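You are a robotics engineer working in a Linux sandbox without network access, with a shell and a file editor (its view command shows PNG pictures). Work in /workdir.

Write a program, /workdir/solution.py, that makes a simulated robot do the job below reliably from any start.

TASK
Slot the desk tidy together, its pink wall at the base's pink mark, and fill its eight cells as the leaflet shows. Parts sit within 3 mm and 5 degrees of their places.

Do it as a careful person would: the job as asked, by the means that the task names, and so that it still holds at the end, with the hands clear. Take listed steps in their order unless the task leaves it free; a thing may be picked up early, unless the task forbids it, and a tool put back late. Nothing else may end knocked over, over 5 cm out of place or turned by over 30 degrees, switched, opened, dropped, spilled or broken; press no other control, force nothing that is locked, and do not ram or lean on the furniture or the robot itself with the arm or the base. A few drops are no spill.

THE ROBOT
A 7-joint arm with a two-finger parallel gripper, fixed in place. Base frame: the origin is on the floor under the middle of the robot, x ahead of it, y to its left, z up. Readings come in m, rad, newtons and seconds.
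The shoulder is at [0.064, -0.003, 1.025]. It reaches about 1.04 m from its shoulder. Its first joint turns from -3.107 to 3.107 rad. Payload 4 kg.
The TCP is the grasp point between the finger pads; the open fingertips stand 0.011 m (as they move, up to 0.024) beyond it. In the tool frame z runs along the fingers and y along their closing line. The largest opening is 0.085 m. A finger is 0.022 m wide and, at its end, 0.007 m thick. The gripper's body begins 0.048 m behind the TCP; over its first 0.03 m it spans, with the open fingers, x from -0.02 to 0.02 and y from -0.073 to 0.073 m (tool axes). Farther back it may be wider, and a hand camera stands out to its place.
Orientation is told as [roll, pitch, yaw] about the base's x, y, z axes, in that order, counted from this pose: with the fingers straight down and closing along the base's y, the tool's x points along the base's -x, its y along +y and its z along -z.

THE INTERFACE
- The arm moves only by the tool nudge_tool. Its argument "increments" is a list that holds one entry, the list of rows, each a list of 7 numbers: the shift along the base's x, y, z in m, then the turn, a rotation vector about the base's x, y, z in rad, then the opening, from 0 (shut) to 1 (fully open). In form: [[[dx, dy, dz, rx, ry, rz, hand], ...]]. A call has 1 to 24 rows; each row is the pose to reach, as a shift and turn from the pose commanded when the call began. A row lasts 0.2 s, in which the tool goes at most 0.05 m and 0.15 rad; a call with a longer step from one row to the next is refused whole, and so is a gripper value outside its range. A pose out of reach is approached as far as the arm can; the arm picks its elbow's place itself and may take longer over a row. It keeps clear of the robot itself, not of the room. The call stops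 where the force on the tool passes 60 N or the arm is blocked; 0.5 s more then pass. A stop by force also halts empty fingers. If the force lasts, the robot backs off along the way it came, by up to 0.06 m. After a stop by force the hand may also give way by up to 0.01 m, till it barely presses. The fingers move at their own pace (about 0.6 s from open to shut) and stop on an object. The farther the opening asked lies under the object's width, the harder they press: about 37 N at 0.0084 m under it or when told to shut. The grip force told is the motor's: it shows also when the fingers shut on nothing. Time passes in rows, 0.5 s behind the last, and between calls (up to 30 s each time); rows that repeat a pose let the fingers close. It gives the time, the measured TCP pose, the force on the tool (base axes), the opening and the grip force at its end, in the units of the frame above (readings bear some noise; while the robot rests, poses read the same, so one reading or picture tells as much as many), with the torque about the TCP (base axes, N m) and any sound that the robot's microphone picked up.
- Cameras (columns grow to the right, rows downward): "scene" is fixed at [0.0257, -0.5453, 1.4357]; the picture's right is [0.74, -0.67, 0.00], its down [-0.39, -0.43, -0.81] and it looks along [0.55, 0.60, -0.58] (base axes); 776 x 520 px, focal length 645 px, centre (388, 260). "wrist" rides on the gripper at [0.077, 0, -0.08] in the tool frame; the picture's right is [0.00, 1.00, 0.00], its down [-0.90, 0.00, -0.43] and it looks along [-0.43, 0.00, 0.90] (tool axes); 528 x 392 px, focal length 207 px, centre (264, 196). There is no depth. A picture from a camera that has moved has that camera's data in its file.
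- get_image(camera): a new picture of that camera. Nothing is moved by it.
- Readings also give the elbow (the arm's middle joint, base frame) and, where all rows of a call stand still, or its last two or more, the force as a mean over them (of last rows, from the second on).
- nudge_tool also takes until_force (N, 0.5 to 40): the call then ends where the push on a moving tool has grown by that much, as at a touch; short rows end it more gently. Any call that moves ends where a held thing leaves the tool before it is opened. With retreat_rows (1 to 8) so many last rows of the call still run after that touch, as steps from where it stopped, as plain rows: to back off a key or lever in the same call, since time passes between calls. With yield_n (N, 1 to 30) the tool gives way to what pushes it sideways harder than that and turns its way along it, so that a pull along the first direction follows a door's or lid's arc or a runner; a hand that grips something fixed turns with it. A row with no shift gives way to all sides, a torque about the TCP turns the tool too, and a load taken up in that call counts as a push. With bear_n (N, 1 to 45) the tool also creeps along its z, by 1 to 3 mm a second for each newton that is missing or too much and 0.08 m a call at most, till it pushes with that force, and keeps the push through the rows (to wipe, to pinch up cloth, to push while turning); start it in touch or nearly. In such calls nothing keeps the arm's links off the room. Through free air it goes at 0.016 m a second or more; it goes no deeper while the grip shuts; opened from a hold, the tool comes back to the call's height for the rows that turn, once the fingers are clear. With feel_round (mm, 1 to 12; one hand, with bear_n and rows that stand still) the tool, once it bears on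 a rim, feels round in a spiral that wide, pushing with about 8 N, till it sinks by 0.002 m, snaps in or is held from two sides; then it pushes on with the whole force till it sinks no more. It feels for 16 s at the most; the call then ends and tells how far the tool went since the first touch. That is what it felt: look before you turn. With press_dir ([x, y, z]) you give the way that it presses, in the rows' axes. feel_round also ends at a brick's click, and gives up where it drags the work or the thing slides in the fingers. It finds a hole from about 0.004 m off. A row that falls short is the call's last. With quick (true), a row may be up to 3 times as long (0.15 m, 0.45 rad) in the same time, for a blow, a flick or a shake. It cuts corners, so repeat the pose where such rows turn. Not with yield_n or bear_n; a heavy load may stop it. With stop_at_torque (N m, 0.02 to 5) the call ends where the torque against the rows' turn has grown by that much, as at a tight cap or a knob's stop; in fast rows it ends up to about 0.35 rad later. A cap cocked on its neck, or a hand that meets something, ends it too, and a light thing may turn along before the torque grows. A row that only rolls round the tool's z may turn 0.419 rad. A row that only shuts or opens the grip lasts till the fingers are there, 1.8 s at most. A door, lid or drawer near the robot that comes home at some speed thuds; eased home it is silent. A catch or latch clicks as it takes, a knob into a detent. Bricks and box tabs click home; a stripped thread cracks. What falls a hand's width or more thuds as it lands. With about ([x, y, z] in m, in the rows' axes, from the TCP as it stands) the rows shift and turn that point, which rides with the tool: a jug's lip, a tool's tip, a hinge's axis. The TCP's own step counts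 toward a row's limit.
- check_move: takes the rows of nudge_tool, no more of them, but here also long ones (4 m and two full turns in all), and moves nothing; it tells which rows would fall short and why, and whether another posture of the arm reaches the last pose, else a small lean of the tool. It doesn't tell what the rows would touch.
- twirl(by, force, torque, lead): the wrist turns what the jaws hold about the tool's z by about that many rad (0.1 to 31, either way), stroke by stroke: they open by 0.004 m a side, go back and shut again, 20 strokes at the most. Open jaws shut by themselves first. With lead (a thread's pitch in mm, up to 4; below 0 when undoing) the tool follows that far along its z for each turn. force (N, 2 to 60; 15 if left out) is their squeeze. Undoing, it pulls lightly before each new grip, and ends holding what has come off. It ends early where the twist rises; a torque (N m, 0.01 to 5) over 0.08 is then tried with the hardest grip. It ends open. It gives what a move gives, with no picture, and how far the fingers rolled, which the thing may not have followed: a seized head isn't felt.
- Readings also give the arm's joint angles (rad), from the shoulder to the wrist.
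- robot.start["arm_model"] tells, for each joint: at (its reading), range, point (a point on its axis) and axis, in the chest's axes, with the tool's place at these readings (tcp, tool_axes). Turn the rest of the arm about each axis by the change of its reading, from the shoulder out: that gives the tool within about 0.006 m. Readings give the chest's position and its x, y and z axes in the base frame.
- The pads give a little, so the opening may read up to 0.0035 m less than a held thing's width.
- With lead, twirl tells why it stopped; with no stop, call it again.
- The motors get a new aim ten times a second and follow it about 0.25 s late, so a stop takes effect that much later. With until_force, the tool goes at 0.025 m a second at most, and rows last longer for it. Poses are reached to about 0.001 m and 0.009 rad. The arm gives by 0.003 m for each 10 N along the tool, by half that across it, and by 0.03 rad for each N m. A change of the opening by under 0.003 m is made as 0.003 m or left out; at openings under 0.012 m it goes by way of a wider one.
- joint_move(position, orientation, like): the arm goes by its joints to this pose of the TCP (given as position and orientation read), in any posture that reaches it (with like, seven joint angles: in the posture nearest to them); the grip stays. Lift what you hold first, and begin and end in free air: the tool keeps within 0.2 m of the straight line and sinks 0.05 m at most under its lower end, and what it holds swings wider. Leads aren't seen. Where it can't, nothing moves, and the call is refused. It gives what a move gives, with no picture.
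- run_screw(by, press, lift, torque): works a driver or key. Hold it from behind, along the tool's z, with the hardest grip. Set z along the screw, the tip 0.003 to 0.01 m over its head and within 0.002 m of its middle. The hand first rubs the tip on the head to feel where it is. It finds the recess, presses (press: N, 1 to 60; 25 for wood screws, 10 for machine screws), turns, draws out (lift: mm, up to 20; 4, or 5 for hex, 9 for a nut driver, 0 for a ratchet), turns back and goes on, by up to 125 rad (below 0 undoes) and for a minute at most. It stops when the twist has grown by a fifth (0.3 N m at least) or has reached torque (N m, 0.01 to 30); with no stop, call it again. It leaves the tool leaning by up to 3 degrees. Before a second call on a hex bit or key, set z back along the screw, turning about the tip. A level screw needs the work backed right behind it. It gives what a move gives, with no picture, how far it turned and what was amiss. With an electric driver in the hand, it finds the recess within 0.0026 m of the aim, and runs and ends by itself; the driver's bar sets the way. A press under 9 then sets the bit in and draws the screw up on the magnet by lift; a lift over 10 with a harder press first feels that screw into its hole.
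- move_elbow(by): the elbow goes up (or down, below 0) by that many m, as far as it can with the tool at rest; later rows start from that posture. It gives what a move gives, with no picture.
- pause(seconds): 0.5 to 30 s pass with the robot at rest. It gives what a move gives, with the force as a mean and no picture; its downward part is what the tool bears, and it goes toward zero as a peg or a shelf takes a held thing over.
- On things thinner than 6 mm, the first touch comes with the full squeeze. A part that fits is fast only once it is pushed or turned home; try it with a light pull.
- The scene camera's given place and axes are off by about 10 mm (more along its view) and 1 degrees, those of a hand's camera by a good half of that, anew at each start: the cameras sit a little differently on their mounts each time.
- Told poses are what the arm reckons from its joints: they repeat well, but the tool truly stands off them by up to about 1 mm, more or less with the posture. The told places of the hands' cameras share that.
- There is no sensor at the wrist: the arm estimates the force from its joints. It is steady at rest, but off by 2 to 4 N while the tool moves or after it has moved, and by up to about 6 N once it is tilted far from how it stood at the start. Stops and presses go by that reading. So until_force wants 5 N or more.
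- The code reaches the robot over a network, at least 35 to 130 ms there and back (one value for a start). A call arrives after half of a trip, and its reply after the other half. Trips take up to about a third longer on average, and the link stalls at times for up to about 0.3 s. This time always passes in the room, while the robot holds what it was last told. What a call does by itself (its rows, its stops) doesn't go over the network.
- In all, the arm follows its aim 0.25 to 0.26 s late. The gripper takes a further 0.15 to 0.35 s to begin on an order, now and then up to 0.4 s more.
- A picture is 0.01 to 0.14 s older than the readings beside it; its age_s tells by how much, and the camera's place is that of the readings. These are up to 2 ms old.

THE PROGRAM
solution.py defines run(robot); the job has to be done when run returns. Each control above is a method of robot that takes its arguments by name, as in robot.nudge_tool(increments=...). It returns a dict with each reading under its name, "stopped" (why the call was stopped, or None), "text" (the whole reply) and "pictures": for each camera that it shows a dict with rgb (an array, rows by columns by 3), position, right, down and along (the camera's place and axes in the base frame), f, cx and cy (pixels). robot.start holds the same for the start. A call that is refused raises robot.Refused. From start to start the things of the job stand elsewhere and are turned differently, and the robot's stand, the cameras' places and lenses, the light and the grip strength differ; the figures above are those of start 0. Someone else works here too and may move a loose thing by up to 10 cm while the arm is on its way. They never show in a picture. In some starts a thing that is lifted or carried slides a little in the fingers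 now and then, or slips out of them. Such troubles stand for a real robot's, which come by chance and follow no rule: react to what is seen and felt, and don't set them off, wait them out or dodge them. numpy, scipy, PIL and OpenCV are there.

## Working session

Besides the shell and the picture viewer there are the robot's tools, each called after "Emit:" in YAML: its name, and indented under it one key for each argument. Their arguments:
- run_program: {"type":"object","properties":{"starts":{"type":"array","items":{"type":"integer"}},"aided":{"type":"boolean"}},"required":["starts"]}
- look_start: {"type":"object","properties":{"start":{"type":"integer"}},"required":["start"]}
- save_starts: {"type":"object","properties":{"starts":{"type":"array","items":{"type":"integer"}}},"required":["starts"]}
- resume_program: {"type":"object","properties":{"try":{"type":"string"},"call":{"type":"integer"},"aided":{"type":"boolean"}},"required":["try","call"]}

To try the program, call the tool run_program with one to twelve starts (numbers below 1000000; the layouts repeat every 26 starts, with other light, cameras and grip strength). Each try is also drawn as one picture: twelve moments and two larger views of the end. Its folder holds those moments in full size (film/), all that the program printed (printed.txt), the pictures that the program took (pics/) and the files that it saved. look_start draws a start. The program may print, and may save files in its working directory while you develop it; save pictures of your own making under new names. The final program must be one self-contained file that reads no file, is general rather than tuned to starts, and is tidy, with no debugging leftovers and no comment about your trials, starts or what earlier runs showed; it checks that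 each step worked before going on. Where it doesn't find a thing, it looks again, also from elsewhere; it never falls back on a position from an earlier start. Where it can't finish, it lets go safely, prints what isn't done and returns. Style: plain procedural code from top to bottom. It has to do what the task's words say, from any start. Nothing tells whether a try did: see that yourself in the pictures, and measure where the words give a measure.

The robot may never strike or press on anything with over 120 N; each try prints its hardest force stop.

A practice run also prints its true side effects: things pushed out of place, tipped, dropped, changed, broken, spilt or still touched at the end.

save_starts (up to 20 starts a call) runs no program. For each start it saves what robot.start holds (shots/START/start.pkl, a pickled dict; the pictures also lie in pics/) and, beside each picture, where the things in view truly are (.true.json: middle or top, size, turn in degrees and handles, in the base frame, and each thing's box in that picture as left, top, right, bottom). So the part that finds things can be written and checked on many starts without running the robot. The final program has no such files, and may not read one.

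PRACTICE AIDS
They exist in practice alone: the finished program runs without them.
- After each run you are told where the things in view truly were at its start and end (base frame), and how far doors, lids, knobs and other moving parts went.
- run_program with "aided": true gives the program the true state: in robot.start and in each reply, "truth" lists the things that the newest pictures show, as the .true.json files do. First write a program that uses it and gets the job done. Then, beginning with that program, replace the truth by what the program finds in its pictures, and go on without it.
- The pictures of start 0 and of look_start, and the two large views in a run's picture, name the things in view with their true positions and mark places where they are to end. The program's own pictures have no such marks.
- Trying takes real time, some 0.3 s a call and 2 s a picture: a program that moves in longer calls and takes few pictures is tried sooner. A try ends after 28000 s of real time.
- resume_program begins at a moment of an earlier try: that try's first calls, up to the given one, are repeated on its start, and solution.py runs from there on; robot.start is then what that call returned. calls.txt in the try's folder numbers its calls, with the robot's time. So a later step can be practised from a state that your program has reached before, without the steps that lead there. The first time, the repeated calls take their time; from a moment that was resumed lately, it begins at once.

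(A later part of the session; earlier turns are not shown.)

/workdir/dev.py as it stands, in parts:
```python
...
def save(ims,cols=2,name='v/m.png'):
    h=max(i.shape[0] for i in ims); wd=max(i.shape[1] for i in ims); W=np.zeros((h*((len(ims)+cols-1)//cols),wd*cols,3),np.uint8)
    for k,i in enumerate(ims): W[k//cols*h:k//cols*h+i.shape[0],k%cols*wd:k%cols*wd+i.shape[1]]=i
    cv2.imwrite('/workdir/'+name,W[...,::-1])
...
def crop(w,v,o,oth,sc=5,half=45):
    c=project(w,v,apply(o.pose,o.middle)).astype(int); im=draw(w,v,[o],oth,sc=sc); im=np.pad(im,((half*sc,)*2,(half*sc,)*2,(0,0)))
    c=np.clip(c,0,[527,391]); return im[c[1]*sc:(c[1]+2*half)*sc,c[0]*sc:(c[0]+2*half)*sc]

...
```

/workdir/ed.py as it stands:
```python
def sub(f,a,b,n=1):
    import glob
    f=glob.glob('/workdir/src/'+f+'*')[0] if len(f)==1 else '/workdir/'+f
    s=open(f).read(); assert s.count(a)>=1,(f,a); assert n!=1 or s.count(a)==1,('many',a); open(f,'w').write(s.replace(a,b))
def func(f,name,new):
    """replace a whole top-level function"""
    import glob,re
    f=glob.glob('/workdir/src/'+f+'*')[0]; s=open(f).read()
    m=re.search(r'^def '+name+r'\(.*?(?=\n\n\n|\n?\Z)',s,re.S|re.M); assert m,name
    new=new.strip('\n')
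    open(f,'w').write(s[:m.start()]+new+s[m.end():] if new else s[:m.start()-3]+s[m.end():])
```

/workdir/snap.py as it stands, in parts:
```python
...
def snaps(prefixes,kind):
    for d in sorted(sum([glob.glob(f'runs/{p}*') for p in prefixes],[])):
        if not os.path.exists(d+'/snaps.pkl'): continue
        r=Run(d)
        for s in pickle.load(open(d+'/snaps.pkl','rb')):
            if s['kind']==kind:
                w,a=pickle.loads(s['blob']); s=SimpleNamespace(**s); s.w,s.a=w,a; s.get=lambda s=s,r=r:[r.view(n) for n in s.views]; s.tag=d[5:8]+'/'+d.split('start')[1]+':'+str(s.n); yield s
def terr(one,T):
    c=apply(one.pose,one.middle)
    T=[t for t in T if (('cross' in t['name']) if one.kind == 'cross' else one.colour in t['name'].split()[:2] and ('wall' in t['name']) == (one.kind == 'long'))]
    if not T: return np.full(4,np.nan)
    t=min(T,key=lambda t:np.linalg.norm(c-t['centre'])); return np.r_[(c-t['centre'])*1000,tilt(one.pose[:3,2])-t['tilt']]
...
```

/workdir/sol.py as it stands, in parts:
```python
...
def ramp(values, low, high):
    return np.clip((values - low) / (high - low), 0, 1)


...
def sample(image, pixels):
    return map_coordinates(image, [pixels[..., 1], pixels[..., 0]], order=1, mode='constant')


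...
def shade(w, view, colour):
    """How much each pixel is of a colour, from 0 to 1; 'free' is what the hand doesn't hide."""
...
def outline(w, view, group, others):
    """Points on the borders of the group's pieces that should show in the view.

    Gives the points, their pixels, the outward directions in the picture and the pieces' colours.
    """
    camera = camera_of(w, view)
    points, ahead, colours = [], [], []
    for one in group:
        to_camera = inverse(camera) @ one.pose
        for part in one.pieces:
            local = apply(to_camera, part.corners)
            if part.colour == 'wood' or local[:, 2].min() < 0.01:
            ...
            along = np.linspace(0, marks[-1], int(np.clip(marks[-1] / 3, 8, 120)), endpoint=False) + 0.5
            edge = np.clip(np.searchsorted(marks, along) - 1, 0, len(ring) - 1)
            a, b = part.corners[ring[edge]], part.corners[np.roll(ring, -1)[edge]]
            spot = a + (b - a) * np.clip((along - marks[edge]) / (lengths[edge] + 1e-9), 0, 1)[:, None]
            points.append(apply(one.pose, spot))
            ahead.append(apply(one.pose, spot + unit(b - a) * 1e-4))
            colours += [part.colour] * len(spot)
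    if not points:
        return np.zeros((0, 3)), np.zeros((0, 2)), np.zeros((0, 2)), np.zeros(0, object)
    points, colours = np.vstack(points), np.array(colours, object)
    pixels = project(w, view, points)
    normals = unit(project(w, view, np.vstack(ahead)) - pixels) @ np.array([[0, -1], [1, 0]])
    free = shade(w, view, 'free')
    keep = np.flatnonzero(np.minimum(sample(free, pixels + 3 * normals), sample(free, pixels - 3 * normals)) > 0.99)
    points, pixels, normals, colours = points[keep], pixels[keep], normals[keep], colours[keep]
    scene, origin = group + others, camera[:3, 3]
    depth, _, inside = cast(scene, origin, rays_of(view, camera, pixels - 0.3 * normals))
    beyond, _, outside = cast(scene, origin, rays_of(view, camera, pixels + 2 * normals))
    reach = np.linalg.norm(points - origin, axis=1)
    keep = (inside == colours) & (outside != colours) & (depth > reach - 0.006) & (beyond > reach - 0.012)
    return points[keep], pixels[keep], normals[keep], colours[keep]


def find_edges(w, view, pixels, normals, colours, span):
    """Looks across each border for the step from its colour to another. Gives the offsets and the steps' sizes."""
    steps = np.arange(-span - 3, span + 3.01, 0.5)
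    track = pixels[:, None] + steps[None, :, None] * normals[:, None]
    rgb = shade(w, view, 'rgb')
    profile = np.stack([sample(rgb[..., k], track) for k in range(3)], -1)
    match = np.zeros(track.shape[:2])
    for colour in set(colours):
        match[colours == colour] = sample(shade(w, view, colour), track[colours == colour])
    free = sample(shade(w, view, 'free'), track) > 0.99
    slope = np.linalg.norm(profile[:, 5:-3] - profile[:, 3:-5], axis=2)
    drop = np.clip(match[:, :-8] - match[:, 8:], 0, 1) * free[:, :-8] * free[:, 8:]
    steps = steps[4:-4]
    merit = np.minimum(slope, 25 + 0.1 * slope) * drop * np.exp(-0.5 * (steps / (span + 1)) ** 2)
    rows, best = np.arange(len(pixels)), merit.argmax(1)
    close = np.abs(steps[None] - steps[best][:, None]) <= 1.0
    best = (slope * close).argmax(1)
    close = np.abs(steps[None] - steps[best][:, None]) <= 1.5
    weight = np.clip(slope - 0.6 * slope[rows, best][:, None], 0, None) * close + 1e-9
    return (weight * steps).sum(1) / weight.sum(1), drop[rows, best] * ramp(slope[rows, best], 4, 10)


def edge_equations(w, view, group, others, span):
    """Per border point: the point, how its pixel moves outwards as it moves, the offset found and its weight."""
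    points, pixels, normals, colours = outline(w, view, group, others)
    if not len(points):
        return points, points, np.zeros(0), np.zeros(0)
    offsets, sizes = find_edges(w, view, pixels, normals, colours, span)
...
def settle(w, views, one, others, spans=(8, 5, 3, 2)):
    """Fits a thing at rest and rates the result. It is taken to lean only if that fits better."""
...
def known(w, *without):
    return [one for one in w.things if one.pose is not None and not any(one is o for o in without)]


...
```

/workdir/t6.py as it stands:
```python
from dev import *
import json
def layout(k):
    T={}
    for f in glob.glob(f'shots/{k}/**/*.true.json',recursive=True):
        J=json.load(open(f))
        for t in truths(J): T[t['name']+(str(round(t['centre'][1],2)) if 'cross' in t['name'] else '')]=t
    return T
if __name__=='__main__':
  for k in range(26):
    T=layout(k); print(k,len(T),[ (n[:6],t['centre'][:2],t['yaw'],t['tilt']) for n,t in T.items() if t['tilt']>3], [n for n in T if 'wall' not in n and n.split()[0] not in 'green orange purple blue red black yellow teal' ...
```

```bash
cd /workdir && cat > e1.py <<'E'
from ed import *
sub('b',"Gives the points, their pixels, the outward directions in the picture and the pieces' colours.","Gives the points, their pixels, the outward directions in the picture, and the colours inside and outside.")
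sub('b',"np.zeros((0, 2)), np.zeros(0, object)","np.zeros((0, 2)), np.zeros((0, 2), object)")
sub('b',"return points[keep], pixels[keep], normals[keep], colours[keep]\n\n","return points[keep], pixels[keep], normals[keep], np.column_stack([inside, outside])[keep]\n\n")
func('b','find_edges','''
def find_edges(w, view, pixels, normals, colours, span):
    """Looks across each border for the step from its colour to another. Gives the offsets and the steps' sizes."""
    steps = np.arange(-span - 3, span + 3.01, 0.5)
    track = pixels[:, None] + steps[None, :, None] * normals[:, None]
    rgb = shade(w, view, 'rgb')
    profile = np.stack([sample(rgb[..., k], track) for k in range(3)], -1)
    slope = np.linalg.norm(profile[:, 5:-3] - profile[:, 3:-5], axis=2)
    match, white = np.zeros(track.shape[:2]), colours[:, 0] == 'white'
    for colour in set(colours[:, 0]):
        match[colours[:, 0] == colour] = sample(shade(w, view, colour), track[colours[:, 0] == colour])
    drop = match[:, :-8] - match[:, 8:]
    drop[white] = np.maximum(drop, 0.5 * ramp(slope, 10, 20) * np.minimum(match[:, :-8], match[:, 8:]))[white]
    for colour in set(colours[white, 1]) - {'', 'wood'}:
        banded = white & (colours[:, 1] == colour)
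        beyond = sample(shade(w, view, colour), track[banded])
        drop[banded] = beyond[:, 8:] - beyond[:, :-8]
    free = sample(shade(w, view, 'free'), track) > 0.99
    drop, steps = np.clip(drop, 0, 1) * free[:, :-8] * free[:, 8:], steps[4:-4]
    merit = np.minimum(slope, 25 + 0.1 * slope) * drop * np.exp(-0.5 * (steps / (span + 1)) ** 2)
    rows, best = np.arange(len(pixels)), merit.argmax(1)
    close = np.abs(steps[None] - steps[best][:, None]) <= 1.0
    best = (slope * close).argmax(1)
    close = np.abs(steps[None] - steps[best][:, None]) <= 1.5
    weight = np.clip(slope - 0.6 * slope[rows, best][:, None], 0, None) * close + 1e-9
    return (weight * steps).sum(1) / weight.sum(1), drop[rows, best] * ramp(slope[rows, best], 4, 10)
''')
E
python e1.py; for k in refit_held refit_loose inspect; do echo == $k; python r1.py $k; done > o2.txt 2>&1; cat o2.txt
```

```text
== refit_held
022/0:34 orange box 0.68 [-1.73 -0.62 -3.26  0.79] [-0.15  0.13 -4.06  0.03 -0.73  0.05]
022/0:361 black box 0.65 [-2.43  0.49 -2.57  0.94] [-0.97  0.22 -1.6   0.08 -1.04  0.09]
022/0:363 black box 0.69 [-2.35  0.22 -2.9  -0.76] [ 0.12  0.11  0.13  0.04 -0.06  0.03]
022/0:382 red pot 0.35 [-1.65  0.79 -1.68 -1.81] [ 0.03 -0.05  0.02 -0.02  0.    0.  ]
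022/0:414 yellow pot 0.5 [-0.59  0.34  0.14  1.61] [-1.71  0.11  1.53  0.04  2.65  0.02]
022/0:431 teal stick 0.61 [-1.55 -0.59 -0.88  1.97] [-0.6   0.13  1.78  0.04  1.98 -0.  ]
022/0:442 teal stick 0.63 [-0.41 -0.05 -0.02  2.3 ] [-1.01  0.15 -1.5   0.05  2.04  0.  ]
022/0:582 teal stick 0.58 [-1.51 -0.15 -2.3  -0.91] [-0.06  0.05  0.12  0.01  0.05 -0.  ]
022/4:295 black box 0.61 [-1.77 -0.53 -3.2   1.08] [ 7.32  0.08 -1.1   0.03 -1.1   0.06]
022/4:297 black box 0.68 [-1.71  0.51 -2.91 -0.76] [ 0.09 -0.01 -0.07 -0.   -0.03  0.01]
022/4:371 yellow pot 0.47 [-0.7  -0.27 -3.1   0.06] [-0.15 -0.01  0.2  -0.   -0.01 -0.  ]
022/4:373 yellow pot 0.47 [-0.49  0.01  0.68  3.3 ] [-1.5  -0.01  2.97 -0.01  3.18  0.01]
orange box     6 rating [0.61 0.64] mean [-0.28 -0.72 -0.96  0.15] rms [0.77 0.94 1.65 0.59]
green bottle   4 rating [0.5  0.55] mean [ 0.03 -0.04 -1.08  0.34] rms [0.24 0.28 1.22 0.54]
purple tube    4 rating [0.62 0.63] mean [-0.39 -0.27 -1.41  0.29] rms [0.59 0.56 1.42 0.5 ]
blue box       6 rating [0.62 0.7 ] mean [-0.08 -0.59 -1.22  0.23] rms [0.44 0.79 1.28 0.25]
black box      4 rating [0.61 0.66] mean [-2.06  0.36 -2.9   0.09] rms [2.09 0.45 2.9  0.89]
red pot        5 rating [0.32 0.35] mean [-0.01 -0.44 -1.68  0.18] rms [0.96 0.92 1.52 0.91]
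yellow pot     7 rating [0.45 0.5 ] mean [-0.49  0.01 -0.27  0.18] rms [0.57 0.27 1.3  1.52]
teal stick     16 rating [0.51 0.59] mean [-0.92 -0.26 -1.58  0.2 ] rms [0.94 0.6  1.51 0.94]
15.999300718307495
== refit_loose
022/0:170 cross wall 3 0.45 [-16.08   9.41   0.38   0.  ]
022/0:355 black box 0.25 [-6.23  1.63 -1.86  0.  ]
022/0:374 red pot 0.44 [-0.93  1.03 -2.68  0.01]
022/0:427 teal stick 0.59 [-1.59 -0.31 -2.8   0.03]
022/4:291 black box 0.28 [-7.68  0.22 -1.44  0.01]
022/4:308 red pot 0.46 [-0.47  0.21 -2.85  0.01]
022/7:238 cross wall 5 0.28 [-161.82 -104.28  -14.02    0.01]
022/7:298 cross wall 5 0.31 [-161.52  -64.11  -14.55    0.04]
022/7:300 cross wall 5 0.28 [-161.96  -62.99  -14.63    0.19]
022/7:347 cross wall 5 0.27 [-161.67  -88.33  -14.16    0.  ]
022/7:423 cross wall 5 0.44 [-161.42  -80.64  -14.48    0.02]
orange box     8 rating [0.54 0.74] mean [-0.81 -0.44 -1.48  0.01] rms [0.77 0.83 1.51 0.01]
pink wall      8 rating [0.66 0.85] mean [-0.37  0.03  0.86  0.04] rms [0.62 0.63 0.95 0.08]
yellow wall    8 rating [0.61 0.72] mean [-0.47 -0.05  0.55  0.04] rms [0.63 0.89 0.69 0.05]
teal wall      8 rating [0.63 0.72] mean [-0.6   0.32  0.5   0.04] rms [0.7  0.83 0.53 0.05]
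cross          52 rating [0.27 0.83] mean [-0.34  0.19  0.97  0.03] rms [1.76 1.87 1.97 0.05]
green bottle   4 rating [0.39 0.47] mean [-0.29  0.38 -1.03  0.01] rms [0.28 0.47 1.   0.02]
purple tube    4 rating [0.47 0.5 ] mean [-0.86 -0.2  -1.95  0.03] rms [1.03 0.22 1.94 0.04]
blue box       9 rating [0.71 0.74] mean [-0.72  0.22 -1.24  0.01] rms [0.82 0.37 1.53 0.01]
black box      4 rating [0.25 0.4 ] mean [-3.6   0.56 -1.81  0.01] rms [3.58 0.93 1.74 0.01]
red pot        6 rating [0.44 0.54] mean [-0.61  0.17 -2.16  0.01] rms [0.75 0.62 2.08 0.58]
yellow pot     10 rating [0.42 0.54] mean [ 0.51  0.2  -0.86  0.99] rms [0.77 0.39 0.91 0.78]
teal stick     32 rating [0.42 0.54] mean [-0.57  0.04 -1.41  0.02] rms [0.97 0.33 1.62 0.35]
30.256681203842163
== inspect
022/0:422 yellow pot 0.65 [-1.72 -0.79 -2.08  2.12] 1.21
022/4:434 yellow wall 0.29 [-0.76 -0.49  1.88  0.51] 0.31
022/4:434 cross wall 4 0.25 [-0.11 -0.    0.86  0.27] 0.11
022/4:434 cross wall 5 0.3 [ 0.11 -0.58  0.85  0.04] 0.11
pink wall      5 rating [0.53 0.82] mean [-0.14  0.07  1.13  0.37] rms [0.59 0.57 1.03 0.48]
yellow wall    5 rating [0.29 0.83] mean [-0.71 -0.17  0.87  0.37] rms [0.66 0.56 1.09 0.39]
teal wall      5 rating [0.53 0.87] mean [-0.29  0.21  0.4   0.2 ] rms [0.36 0.44 1.   0.31]
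cross          23 rating [0.25 0.42] mean [-0.14 -0.29  0.73  0.22] rms [0.43 0.66 0.85 0.26]
green bottle   3 rating [0.5  0.57] mean [-0.01 -0.26 -0.52  0.53] rms [0.38 0.45 0.47 0.78]
orange box     3 rating [0.64 0.7 ] mean [-0.25 -0.36 -0.51  0.5 ] rms [0.4  0.33 0.54 0.51]
purple tube    3 rating [0.49 0.53] mean [-0.1  -0.47 -0.87  0.31] rms [0.58 0.56 0.86 0.34]
blue box       3 rating [0.69 0.69] mean [ 0.06 -0.47 -0.51  0.37] rms [0.55 0.55 0.58 0.51]
black box      3 rating [0.47 0.49] mean [-0.17 -0.03 -1.03  0.75] rms [0.27 0.19 1.1  0.62]
red pot        3 rating [0.46 0.54] mean [-0.3   0.06 -0.98  0.63] rms [0.51 0.16 1.04 0.62]
yellow pot     3 rating [0.46 0.53] mean [ 0.13 -0.58 -1.08  0.68] rms [1.04 0.64 1.38 1.31]
teal stick     2 rating [0.45 0.47] mean [ 0.33  0.01 -1.16  0.55] rms [0.34 0.18 1.17 0.55]
8.675164222717285
```

```bash
cd /workdir && cat > r2.py <<'E'
from snap import *
ims=[]
for s in snaps(['022'],'refit_loose'):
    if s.tag in ('022/0:355','022/4:289','022/4:291','022/0:353'):
        w=s.w; V=s.get(); one=s.a[0]; p=one.pose; v=V[-1]
        print(s.tag,one.name,'prior',terr(one,s.T))
        for spans in ((10,6,4,3,2),(6,4,3,2),(4,3,2)):
            one.pose=p; r=settle(w,V,one,known(w,one),spans); print(spans,round(r,2),terr(one,s.T))
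            if spans[0]!=6: ims.append(crop(w,v,one,known(w,one),sc=4,half=60))
save(ims,4)
E
python r2.py
```

```text
022/0:355 black box prior [-0.55  0.61 -2.03  0.  ]
(10, 6, 4, 3, 2) 0.24 [-6.22  1.63 -1.86  0.  ]
(6, 4, 3, 2) 0.23 [-6.1   1.6  -1.87  0.  ]
(4, 3, 2) 0.37 [-1.01  0.62 -2.11  0.  ]
022/4:289 black box prior [ 0.69  0.01 -0.23  0.01]
(10, 6, 4, 3, 2) 0.61 [ 0.52  0.34 -1.74  0.01]
(6, 4, 3, 2) 0.61 [ 0.52  0.34 -1.74  0.01]
(4, 3, 2) 0.61 [ 0.53  0.34 -1.73  0.01]
022/4:291 black box prior [-6.46 -0.   -0.4   0.  ]
(10, 6, 4, 3, 2) 0.3 [-7.64  0.2  -1.44  0.01]
(6, 4, 3, 2) 0.3 [-7.65  0.2  -1.44  0.01]
(4, 3, 2) 0.3 [-7.65  0.2  -1.45  0.01]
```

View /workdir/v/m.png

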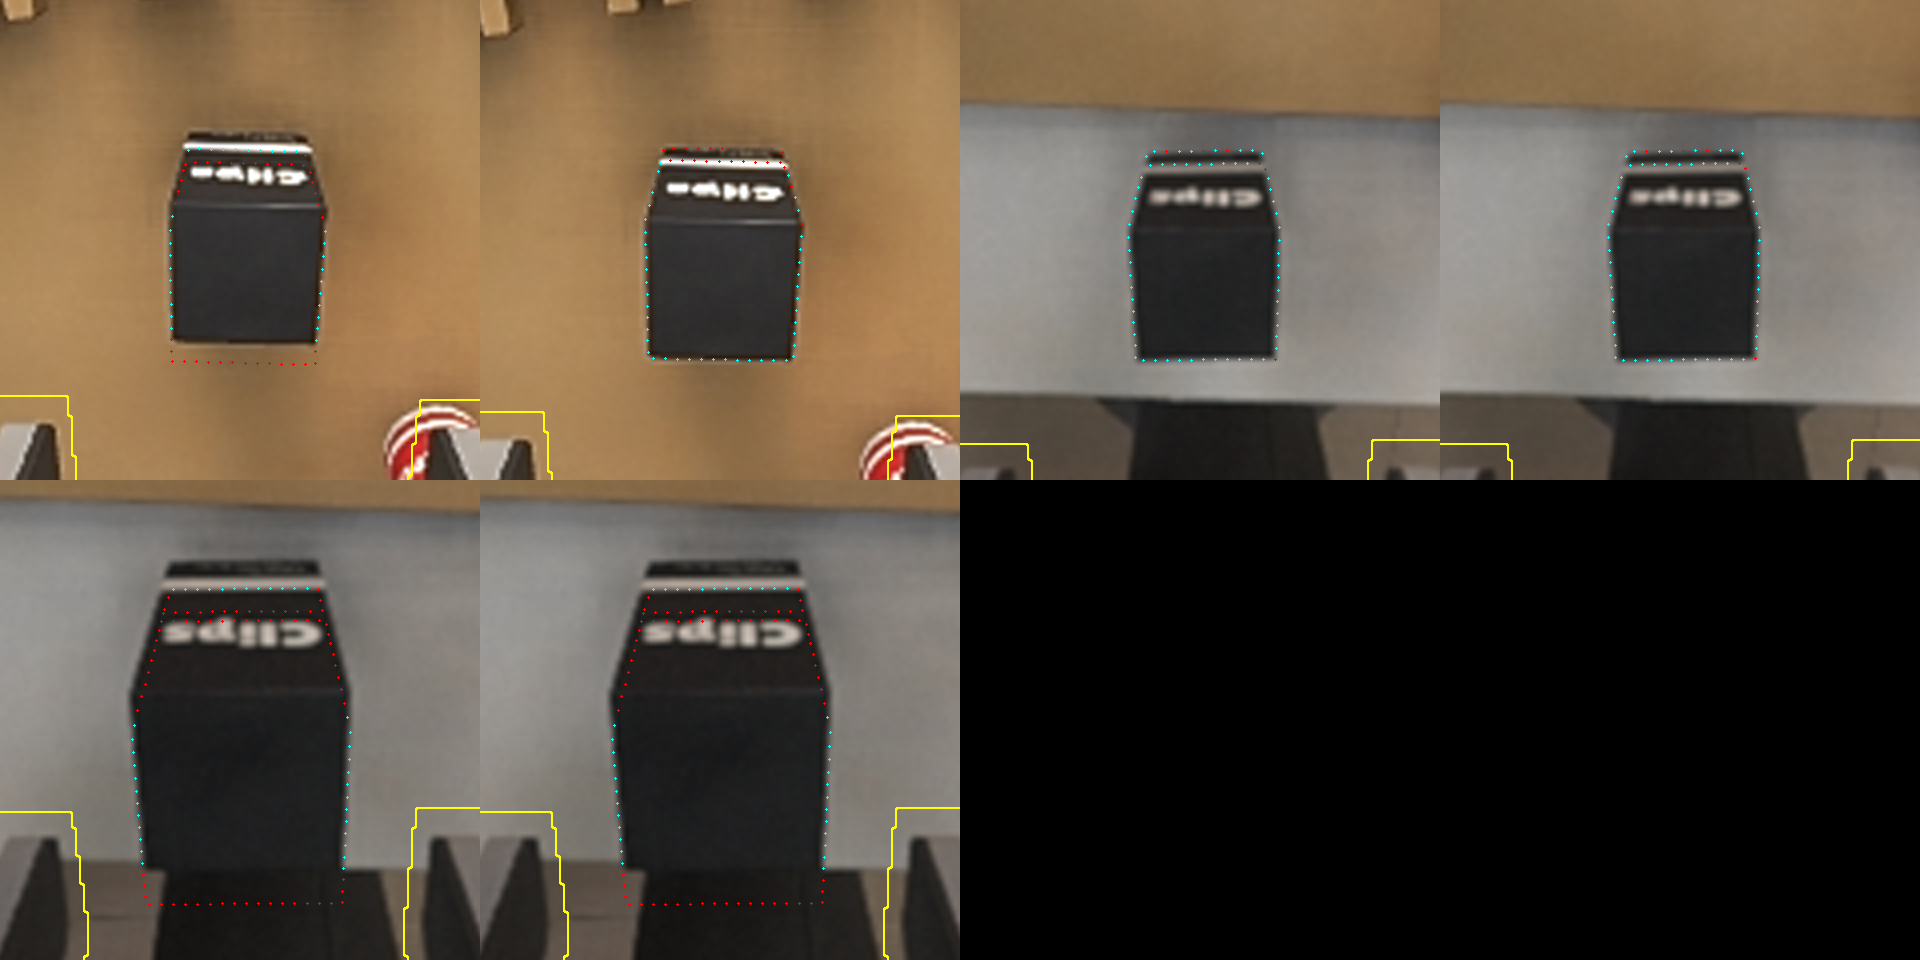

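```bash
cd /workdir && for d in runs/022_*; do echo $d; grep -a "tidy\|ADVANCE" $d/log.txt | awk '/ADVANCE/{printf "\n%s %s:",$4,$5} /tidy/{printf " %s",$3}' | awk '!s[$0]++' | head -30 | tr '\n' ';'; echo; done; cat t8.py; cat q4.py
```

```text
runs/022_start0
;pink wall:;pink wall: 0.66 0.72 0.69 0.82;yellow wall: 0.71 0.76 0.63 0.86;teal wall: 0.75 0.82 0.77 0.77;cross wall: 0.9 0.92 0.93 0.88;cross wall: 0.85 0.9 0.89 0.82;cross wall:;cross wall: 0.7;cross wall: 0.8 0.82 0.81 0.78;cross wall: 0.79 0.77 0.79 0.79;cross wall: 0.82 0.82 0.83 0.8;green bottle: 0.76 0.8 0.77;orange box: 0.7 0.72 0.76;purple tube: 0.73 0.73 0.8;blue box:;blue box: 0.63 0.71 0.77;black box: 0.77 0.79 0.78;red pot: 0.72 0.73 0.75;yellow pot:;yellow pot: 0.71 0.73 0.77;yellow pot: 0.72;yellow pot: 0.69;yellow pot: 0.74;yellow pot: 0.76 0.75;
runs/022_start2
;pink wall: 0.74 0.68 0.65 0.68;yellow wall: 0.67 0.69 0.63 0.84;teal wall: 0.71 0.7 0.79 0.83;cross wall: 0.83 0.89 0.88 0.85;cross wall: 0.81 0.86 0.86 0.81;cross wall: 0.72 0.74 0.74 0.7;cross wall: 0.76 0.71 0.73 0.74;cross wall:;
runs/022_start4
;pink wall: 0.76 0.69 0.69 0.7;yellow wall: 0.69 0.7 0.65 0.84;teal wall: 0.73 0.7 0.62 0.84;cross wall: 0.85 0.86 0.92 0.82;cross wall: 0.79 0.85 0.87 0.81;cross wall: 0.75 0.78 0.78 0.77;cross wall: 0.8 0.75 0.8 0.77;cross wall: 0.76 0.77 0.81 0.77;green bottle: 0.71 0.77 0.76;orange box: 0.68 0.7 0.74;purple tube: 0.66 0.71 0.72;blue box: 0.59 0.65 0.75;black box: 0.73 0.74 0.79;red pot: 0.7 0.7 0.75;yellow pot: 0.7;yellow pot:;yellow pot: 0.65 0.7 0.71;teal stick:;teal stick: 0.66 0.69 0.71 0.71;
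runs/022_start7
;pink wall: 0.66 0.73 0.67 0.82;yellow wall: 0.65 0.68 0.7 0.84;teal wall: 0.67 0.66 0.7 0.86;cross wall: 0.82;cross wall: 0.86 0.87 0.92 0.87;cross wall: 0.85 0.9 0.87 0.85;cross wall: 0.75 0.74 0.74 0.75;cross wall: 0.74 0.78 0.78 0.78;cross wall:;cross wall: 0.67 0.68;cross wall: 0.65 0.68;cross wall: 0.66 0.7;cross wall: 0.64;cross wall: 0.67 0.7;cross wall: 0.71 0.7;cross wall: 0.69 0.72;cross wall: 0.71;cross wall: 0.78 0.75;cross wall: 0.66 0.71;cross wall: 0.8;
from dev import *
from t6 import layout
def world(k):
    T=layout(k); pk=T['long pink wall']['centre']; bx,by=pk[0]-0.025,pk[1]-0.285
    w=SimpleNamespace(table=0.74,mat=0.746,held=None); w.base=make_base(); w.base.pose=shift(bx,by,0.761); w.base.placed=True
    P=make_parts(); w.things=[w.base]+P
    for o in P:
        if o.kind=='long': o.pose=shift(*T[f'long {o.colour} wall']['centre'][:2],0.755)@turn('z',90)
        elif o.kind=='cross': o.pose=shift(bx+0.075,by-0.135-0.05*int(o.name[-1]),0.746)
        else:
            t=[t for n,t in T.items() if n.split()[0]==o.colour and 'wall' not in n][0]
            if t['tilt']>45:
                want=180 if t['centre'][0]<0.5 else -90
                a=want+(t['yaw']-want+45)%90-45
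                o.pose=shift(*t['centre'])@turn('z',a)@turn('y',90)@shift(0,0,-o.top/2)
            else: o.pose=shift(*t['centre'])@turn('y',-t['tilt'])@turn('z',t['yaw'])@shift(0,0,-o.top/2)
    w.scenery=make_scenery(w,shift(bx,by,0.746),318,836)
    return w,P
def desc(w,o,way):
    s,G,e,seat=way.start,way.grip,way.goal,way.seating; g=G.tool; ob=known(w,o)+w.scenery
    a=clearance(w,apply(s@G.reach,hand_points(G.opening)),ob); b=clearance(w,apply(e@g,hand_points(slight_opening(o) if seat else G.opening)),ob)
    n=to_numbers(s@G.reach); m=to_numbers(e@g)
    return f"{o.name[:6] if o.kind!='cross' else 'X'}{'' if seat else '>>'}[{g[0,3]*1000:.0f},{(o.top-g[2,3])*1000:.0f},L{tilt(-g[:3,2]):.0f} o{G.opening*1000:.0f} s{np.degrees(n[5]):.0f}/{np.degrees(m[5]):.0f} c{a*1000:.0f}/{b*1000:.1f}]"
def chain(w,o,show):
    line=[]
    for it in range(6):
        way=plan_step(w,o); m=o
        if not way:
            line.append('BLOCK')
            for m in in_the_way(w,o):
                way=plan_stand(w,m) or plan_lay(w,m)
                if way: break
            if not way: line.append('FAIL '+o.name); break
        if not way.seating or show or it>0: line.append(desc(w,m,way)+('' if way.seating else str((way.goal[:2,3]-w.base.pose[:2,3]).round(2).tolist())))
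        m.pose=way.goal
        if way.seating: o.placed=True; break
    else: line.append('LOOP')
    return line
if __name__=='__main__':
  for k in map(int,sys.argv[1:]):
    w,P=world(k); t0=time.time(); line=[]
    n=[len(lookouts(w,w.base.pose[:,3],L)) for L in (CLOSE_LOOKS,ROUND_LOOKS,WIDE_LOOKS)]
    for o in P:
        line+=chain(w,o,k==0)
        o.pose=w.base.pose@o.seat
    print(k,round(time.time()-t0),n,' '.join(line),flush=True)
from dev import *
def surveys():
    C=pickle.load(open('cal.pkl','rb'))
    for d in sorted(glob.glob('runs/011_*')):
        _,V,T=load(d); w,P=C[d]; w.table=0.74; w.mat=0.746; w.base=make_base(); w.base.pose=P; w.base.placed=True; w.things=[w.base]+make_parts()
        U=[V[0]]+V[6:11]; w.scenery=make_scenery(w,*find_mat(w,U)); yield d,w,U,list(T.values())
    for d in sorted(sum([glob.glob('runs/'+a+'*') for a in sys.argv[1:]],[])):
        r=Run(d); w=r.w(r.states()[0]); L=r.looks()
        for o in w.things[1:]: o.pose=None
        T=[t for x in r.R[:r.states()[0]] for t in truths(x[2].get('truth',[]))]
        yield d,w,[r.view(n) for n in [L[0]]+L[6:12]],T
def truth_of(one,T):
    c=apply(one.pose,one.middle)
    T=[t for t in T if (('cross' in t['name']) if one.kind == 'cross' else one.colour in t['name'].split()[:2] and ('wall' in t['name']) == (one.kind == 'long'))]
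    return min(T,key=lambda t:np.linalg.norm(c-t['centre'])) if T else None
if __name__=='__main__':
  old=sol.search
  for d,w,U,T in surveys():
    RES={}
    def s(w,v,one,*a): r=old(w,v,one,*a); RES[one.kind,one.colour]=list(r); return r
    sol.search=s; t0=time.time(); locate(w,U); line=[]
    for o in w.things[1:]:
        if o.pose is None: line.append(o.name+' NONE'); continue
        t=truth_of(o,T); e=np.abs(apply(o.pose,o.middle)-t['centre']).max()*1000 if t else -1
        R=RES[o.kind,o.colour]; mine=[f for f,p in R if p is o.pose][0]
        same=[q for q in w.things[1:] if (q.kind,q.colour)==(o.kind,o.colour) and q.pose is not None]
        false=max([f for f,p in R if (o.kind!='cross' or np.linalg.norm(p[:3,3]-o.pose[:3,3])<0.02) and (np.linalg.norm(apply(p,o.middle)-apply(o.pose,o.middle))>0.006 or p[:3,2]@o.pose[:3,2]<0.9 or (o.kind=='cross' and p[:3,0]@o.pose[:3,0]<0))],default=0)
        dt=abs(tilt(o.pose[:3,2])-t['tilt']) if t else 0
        if e>2.5 or mine<0.3 or false>0.8*mine or dt>2: line.append(f"{o.name} {mine:.2f}/{false:.2f} e{e:.1f} t{tilt(o.pose[:3,2]):.0f}/{t and t['tilt']}")
    print(d[-8:],round(time.time()-t0),' | '.join(line),flush=True)
```

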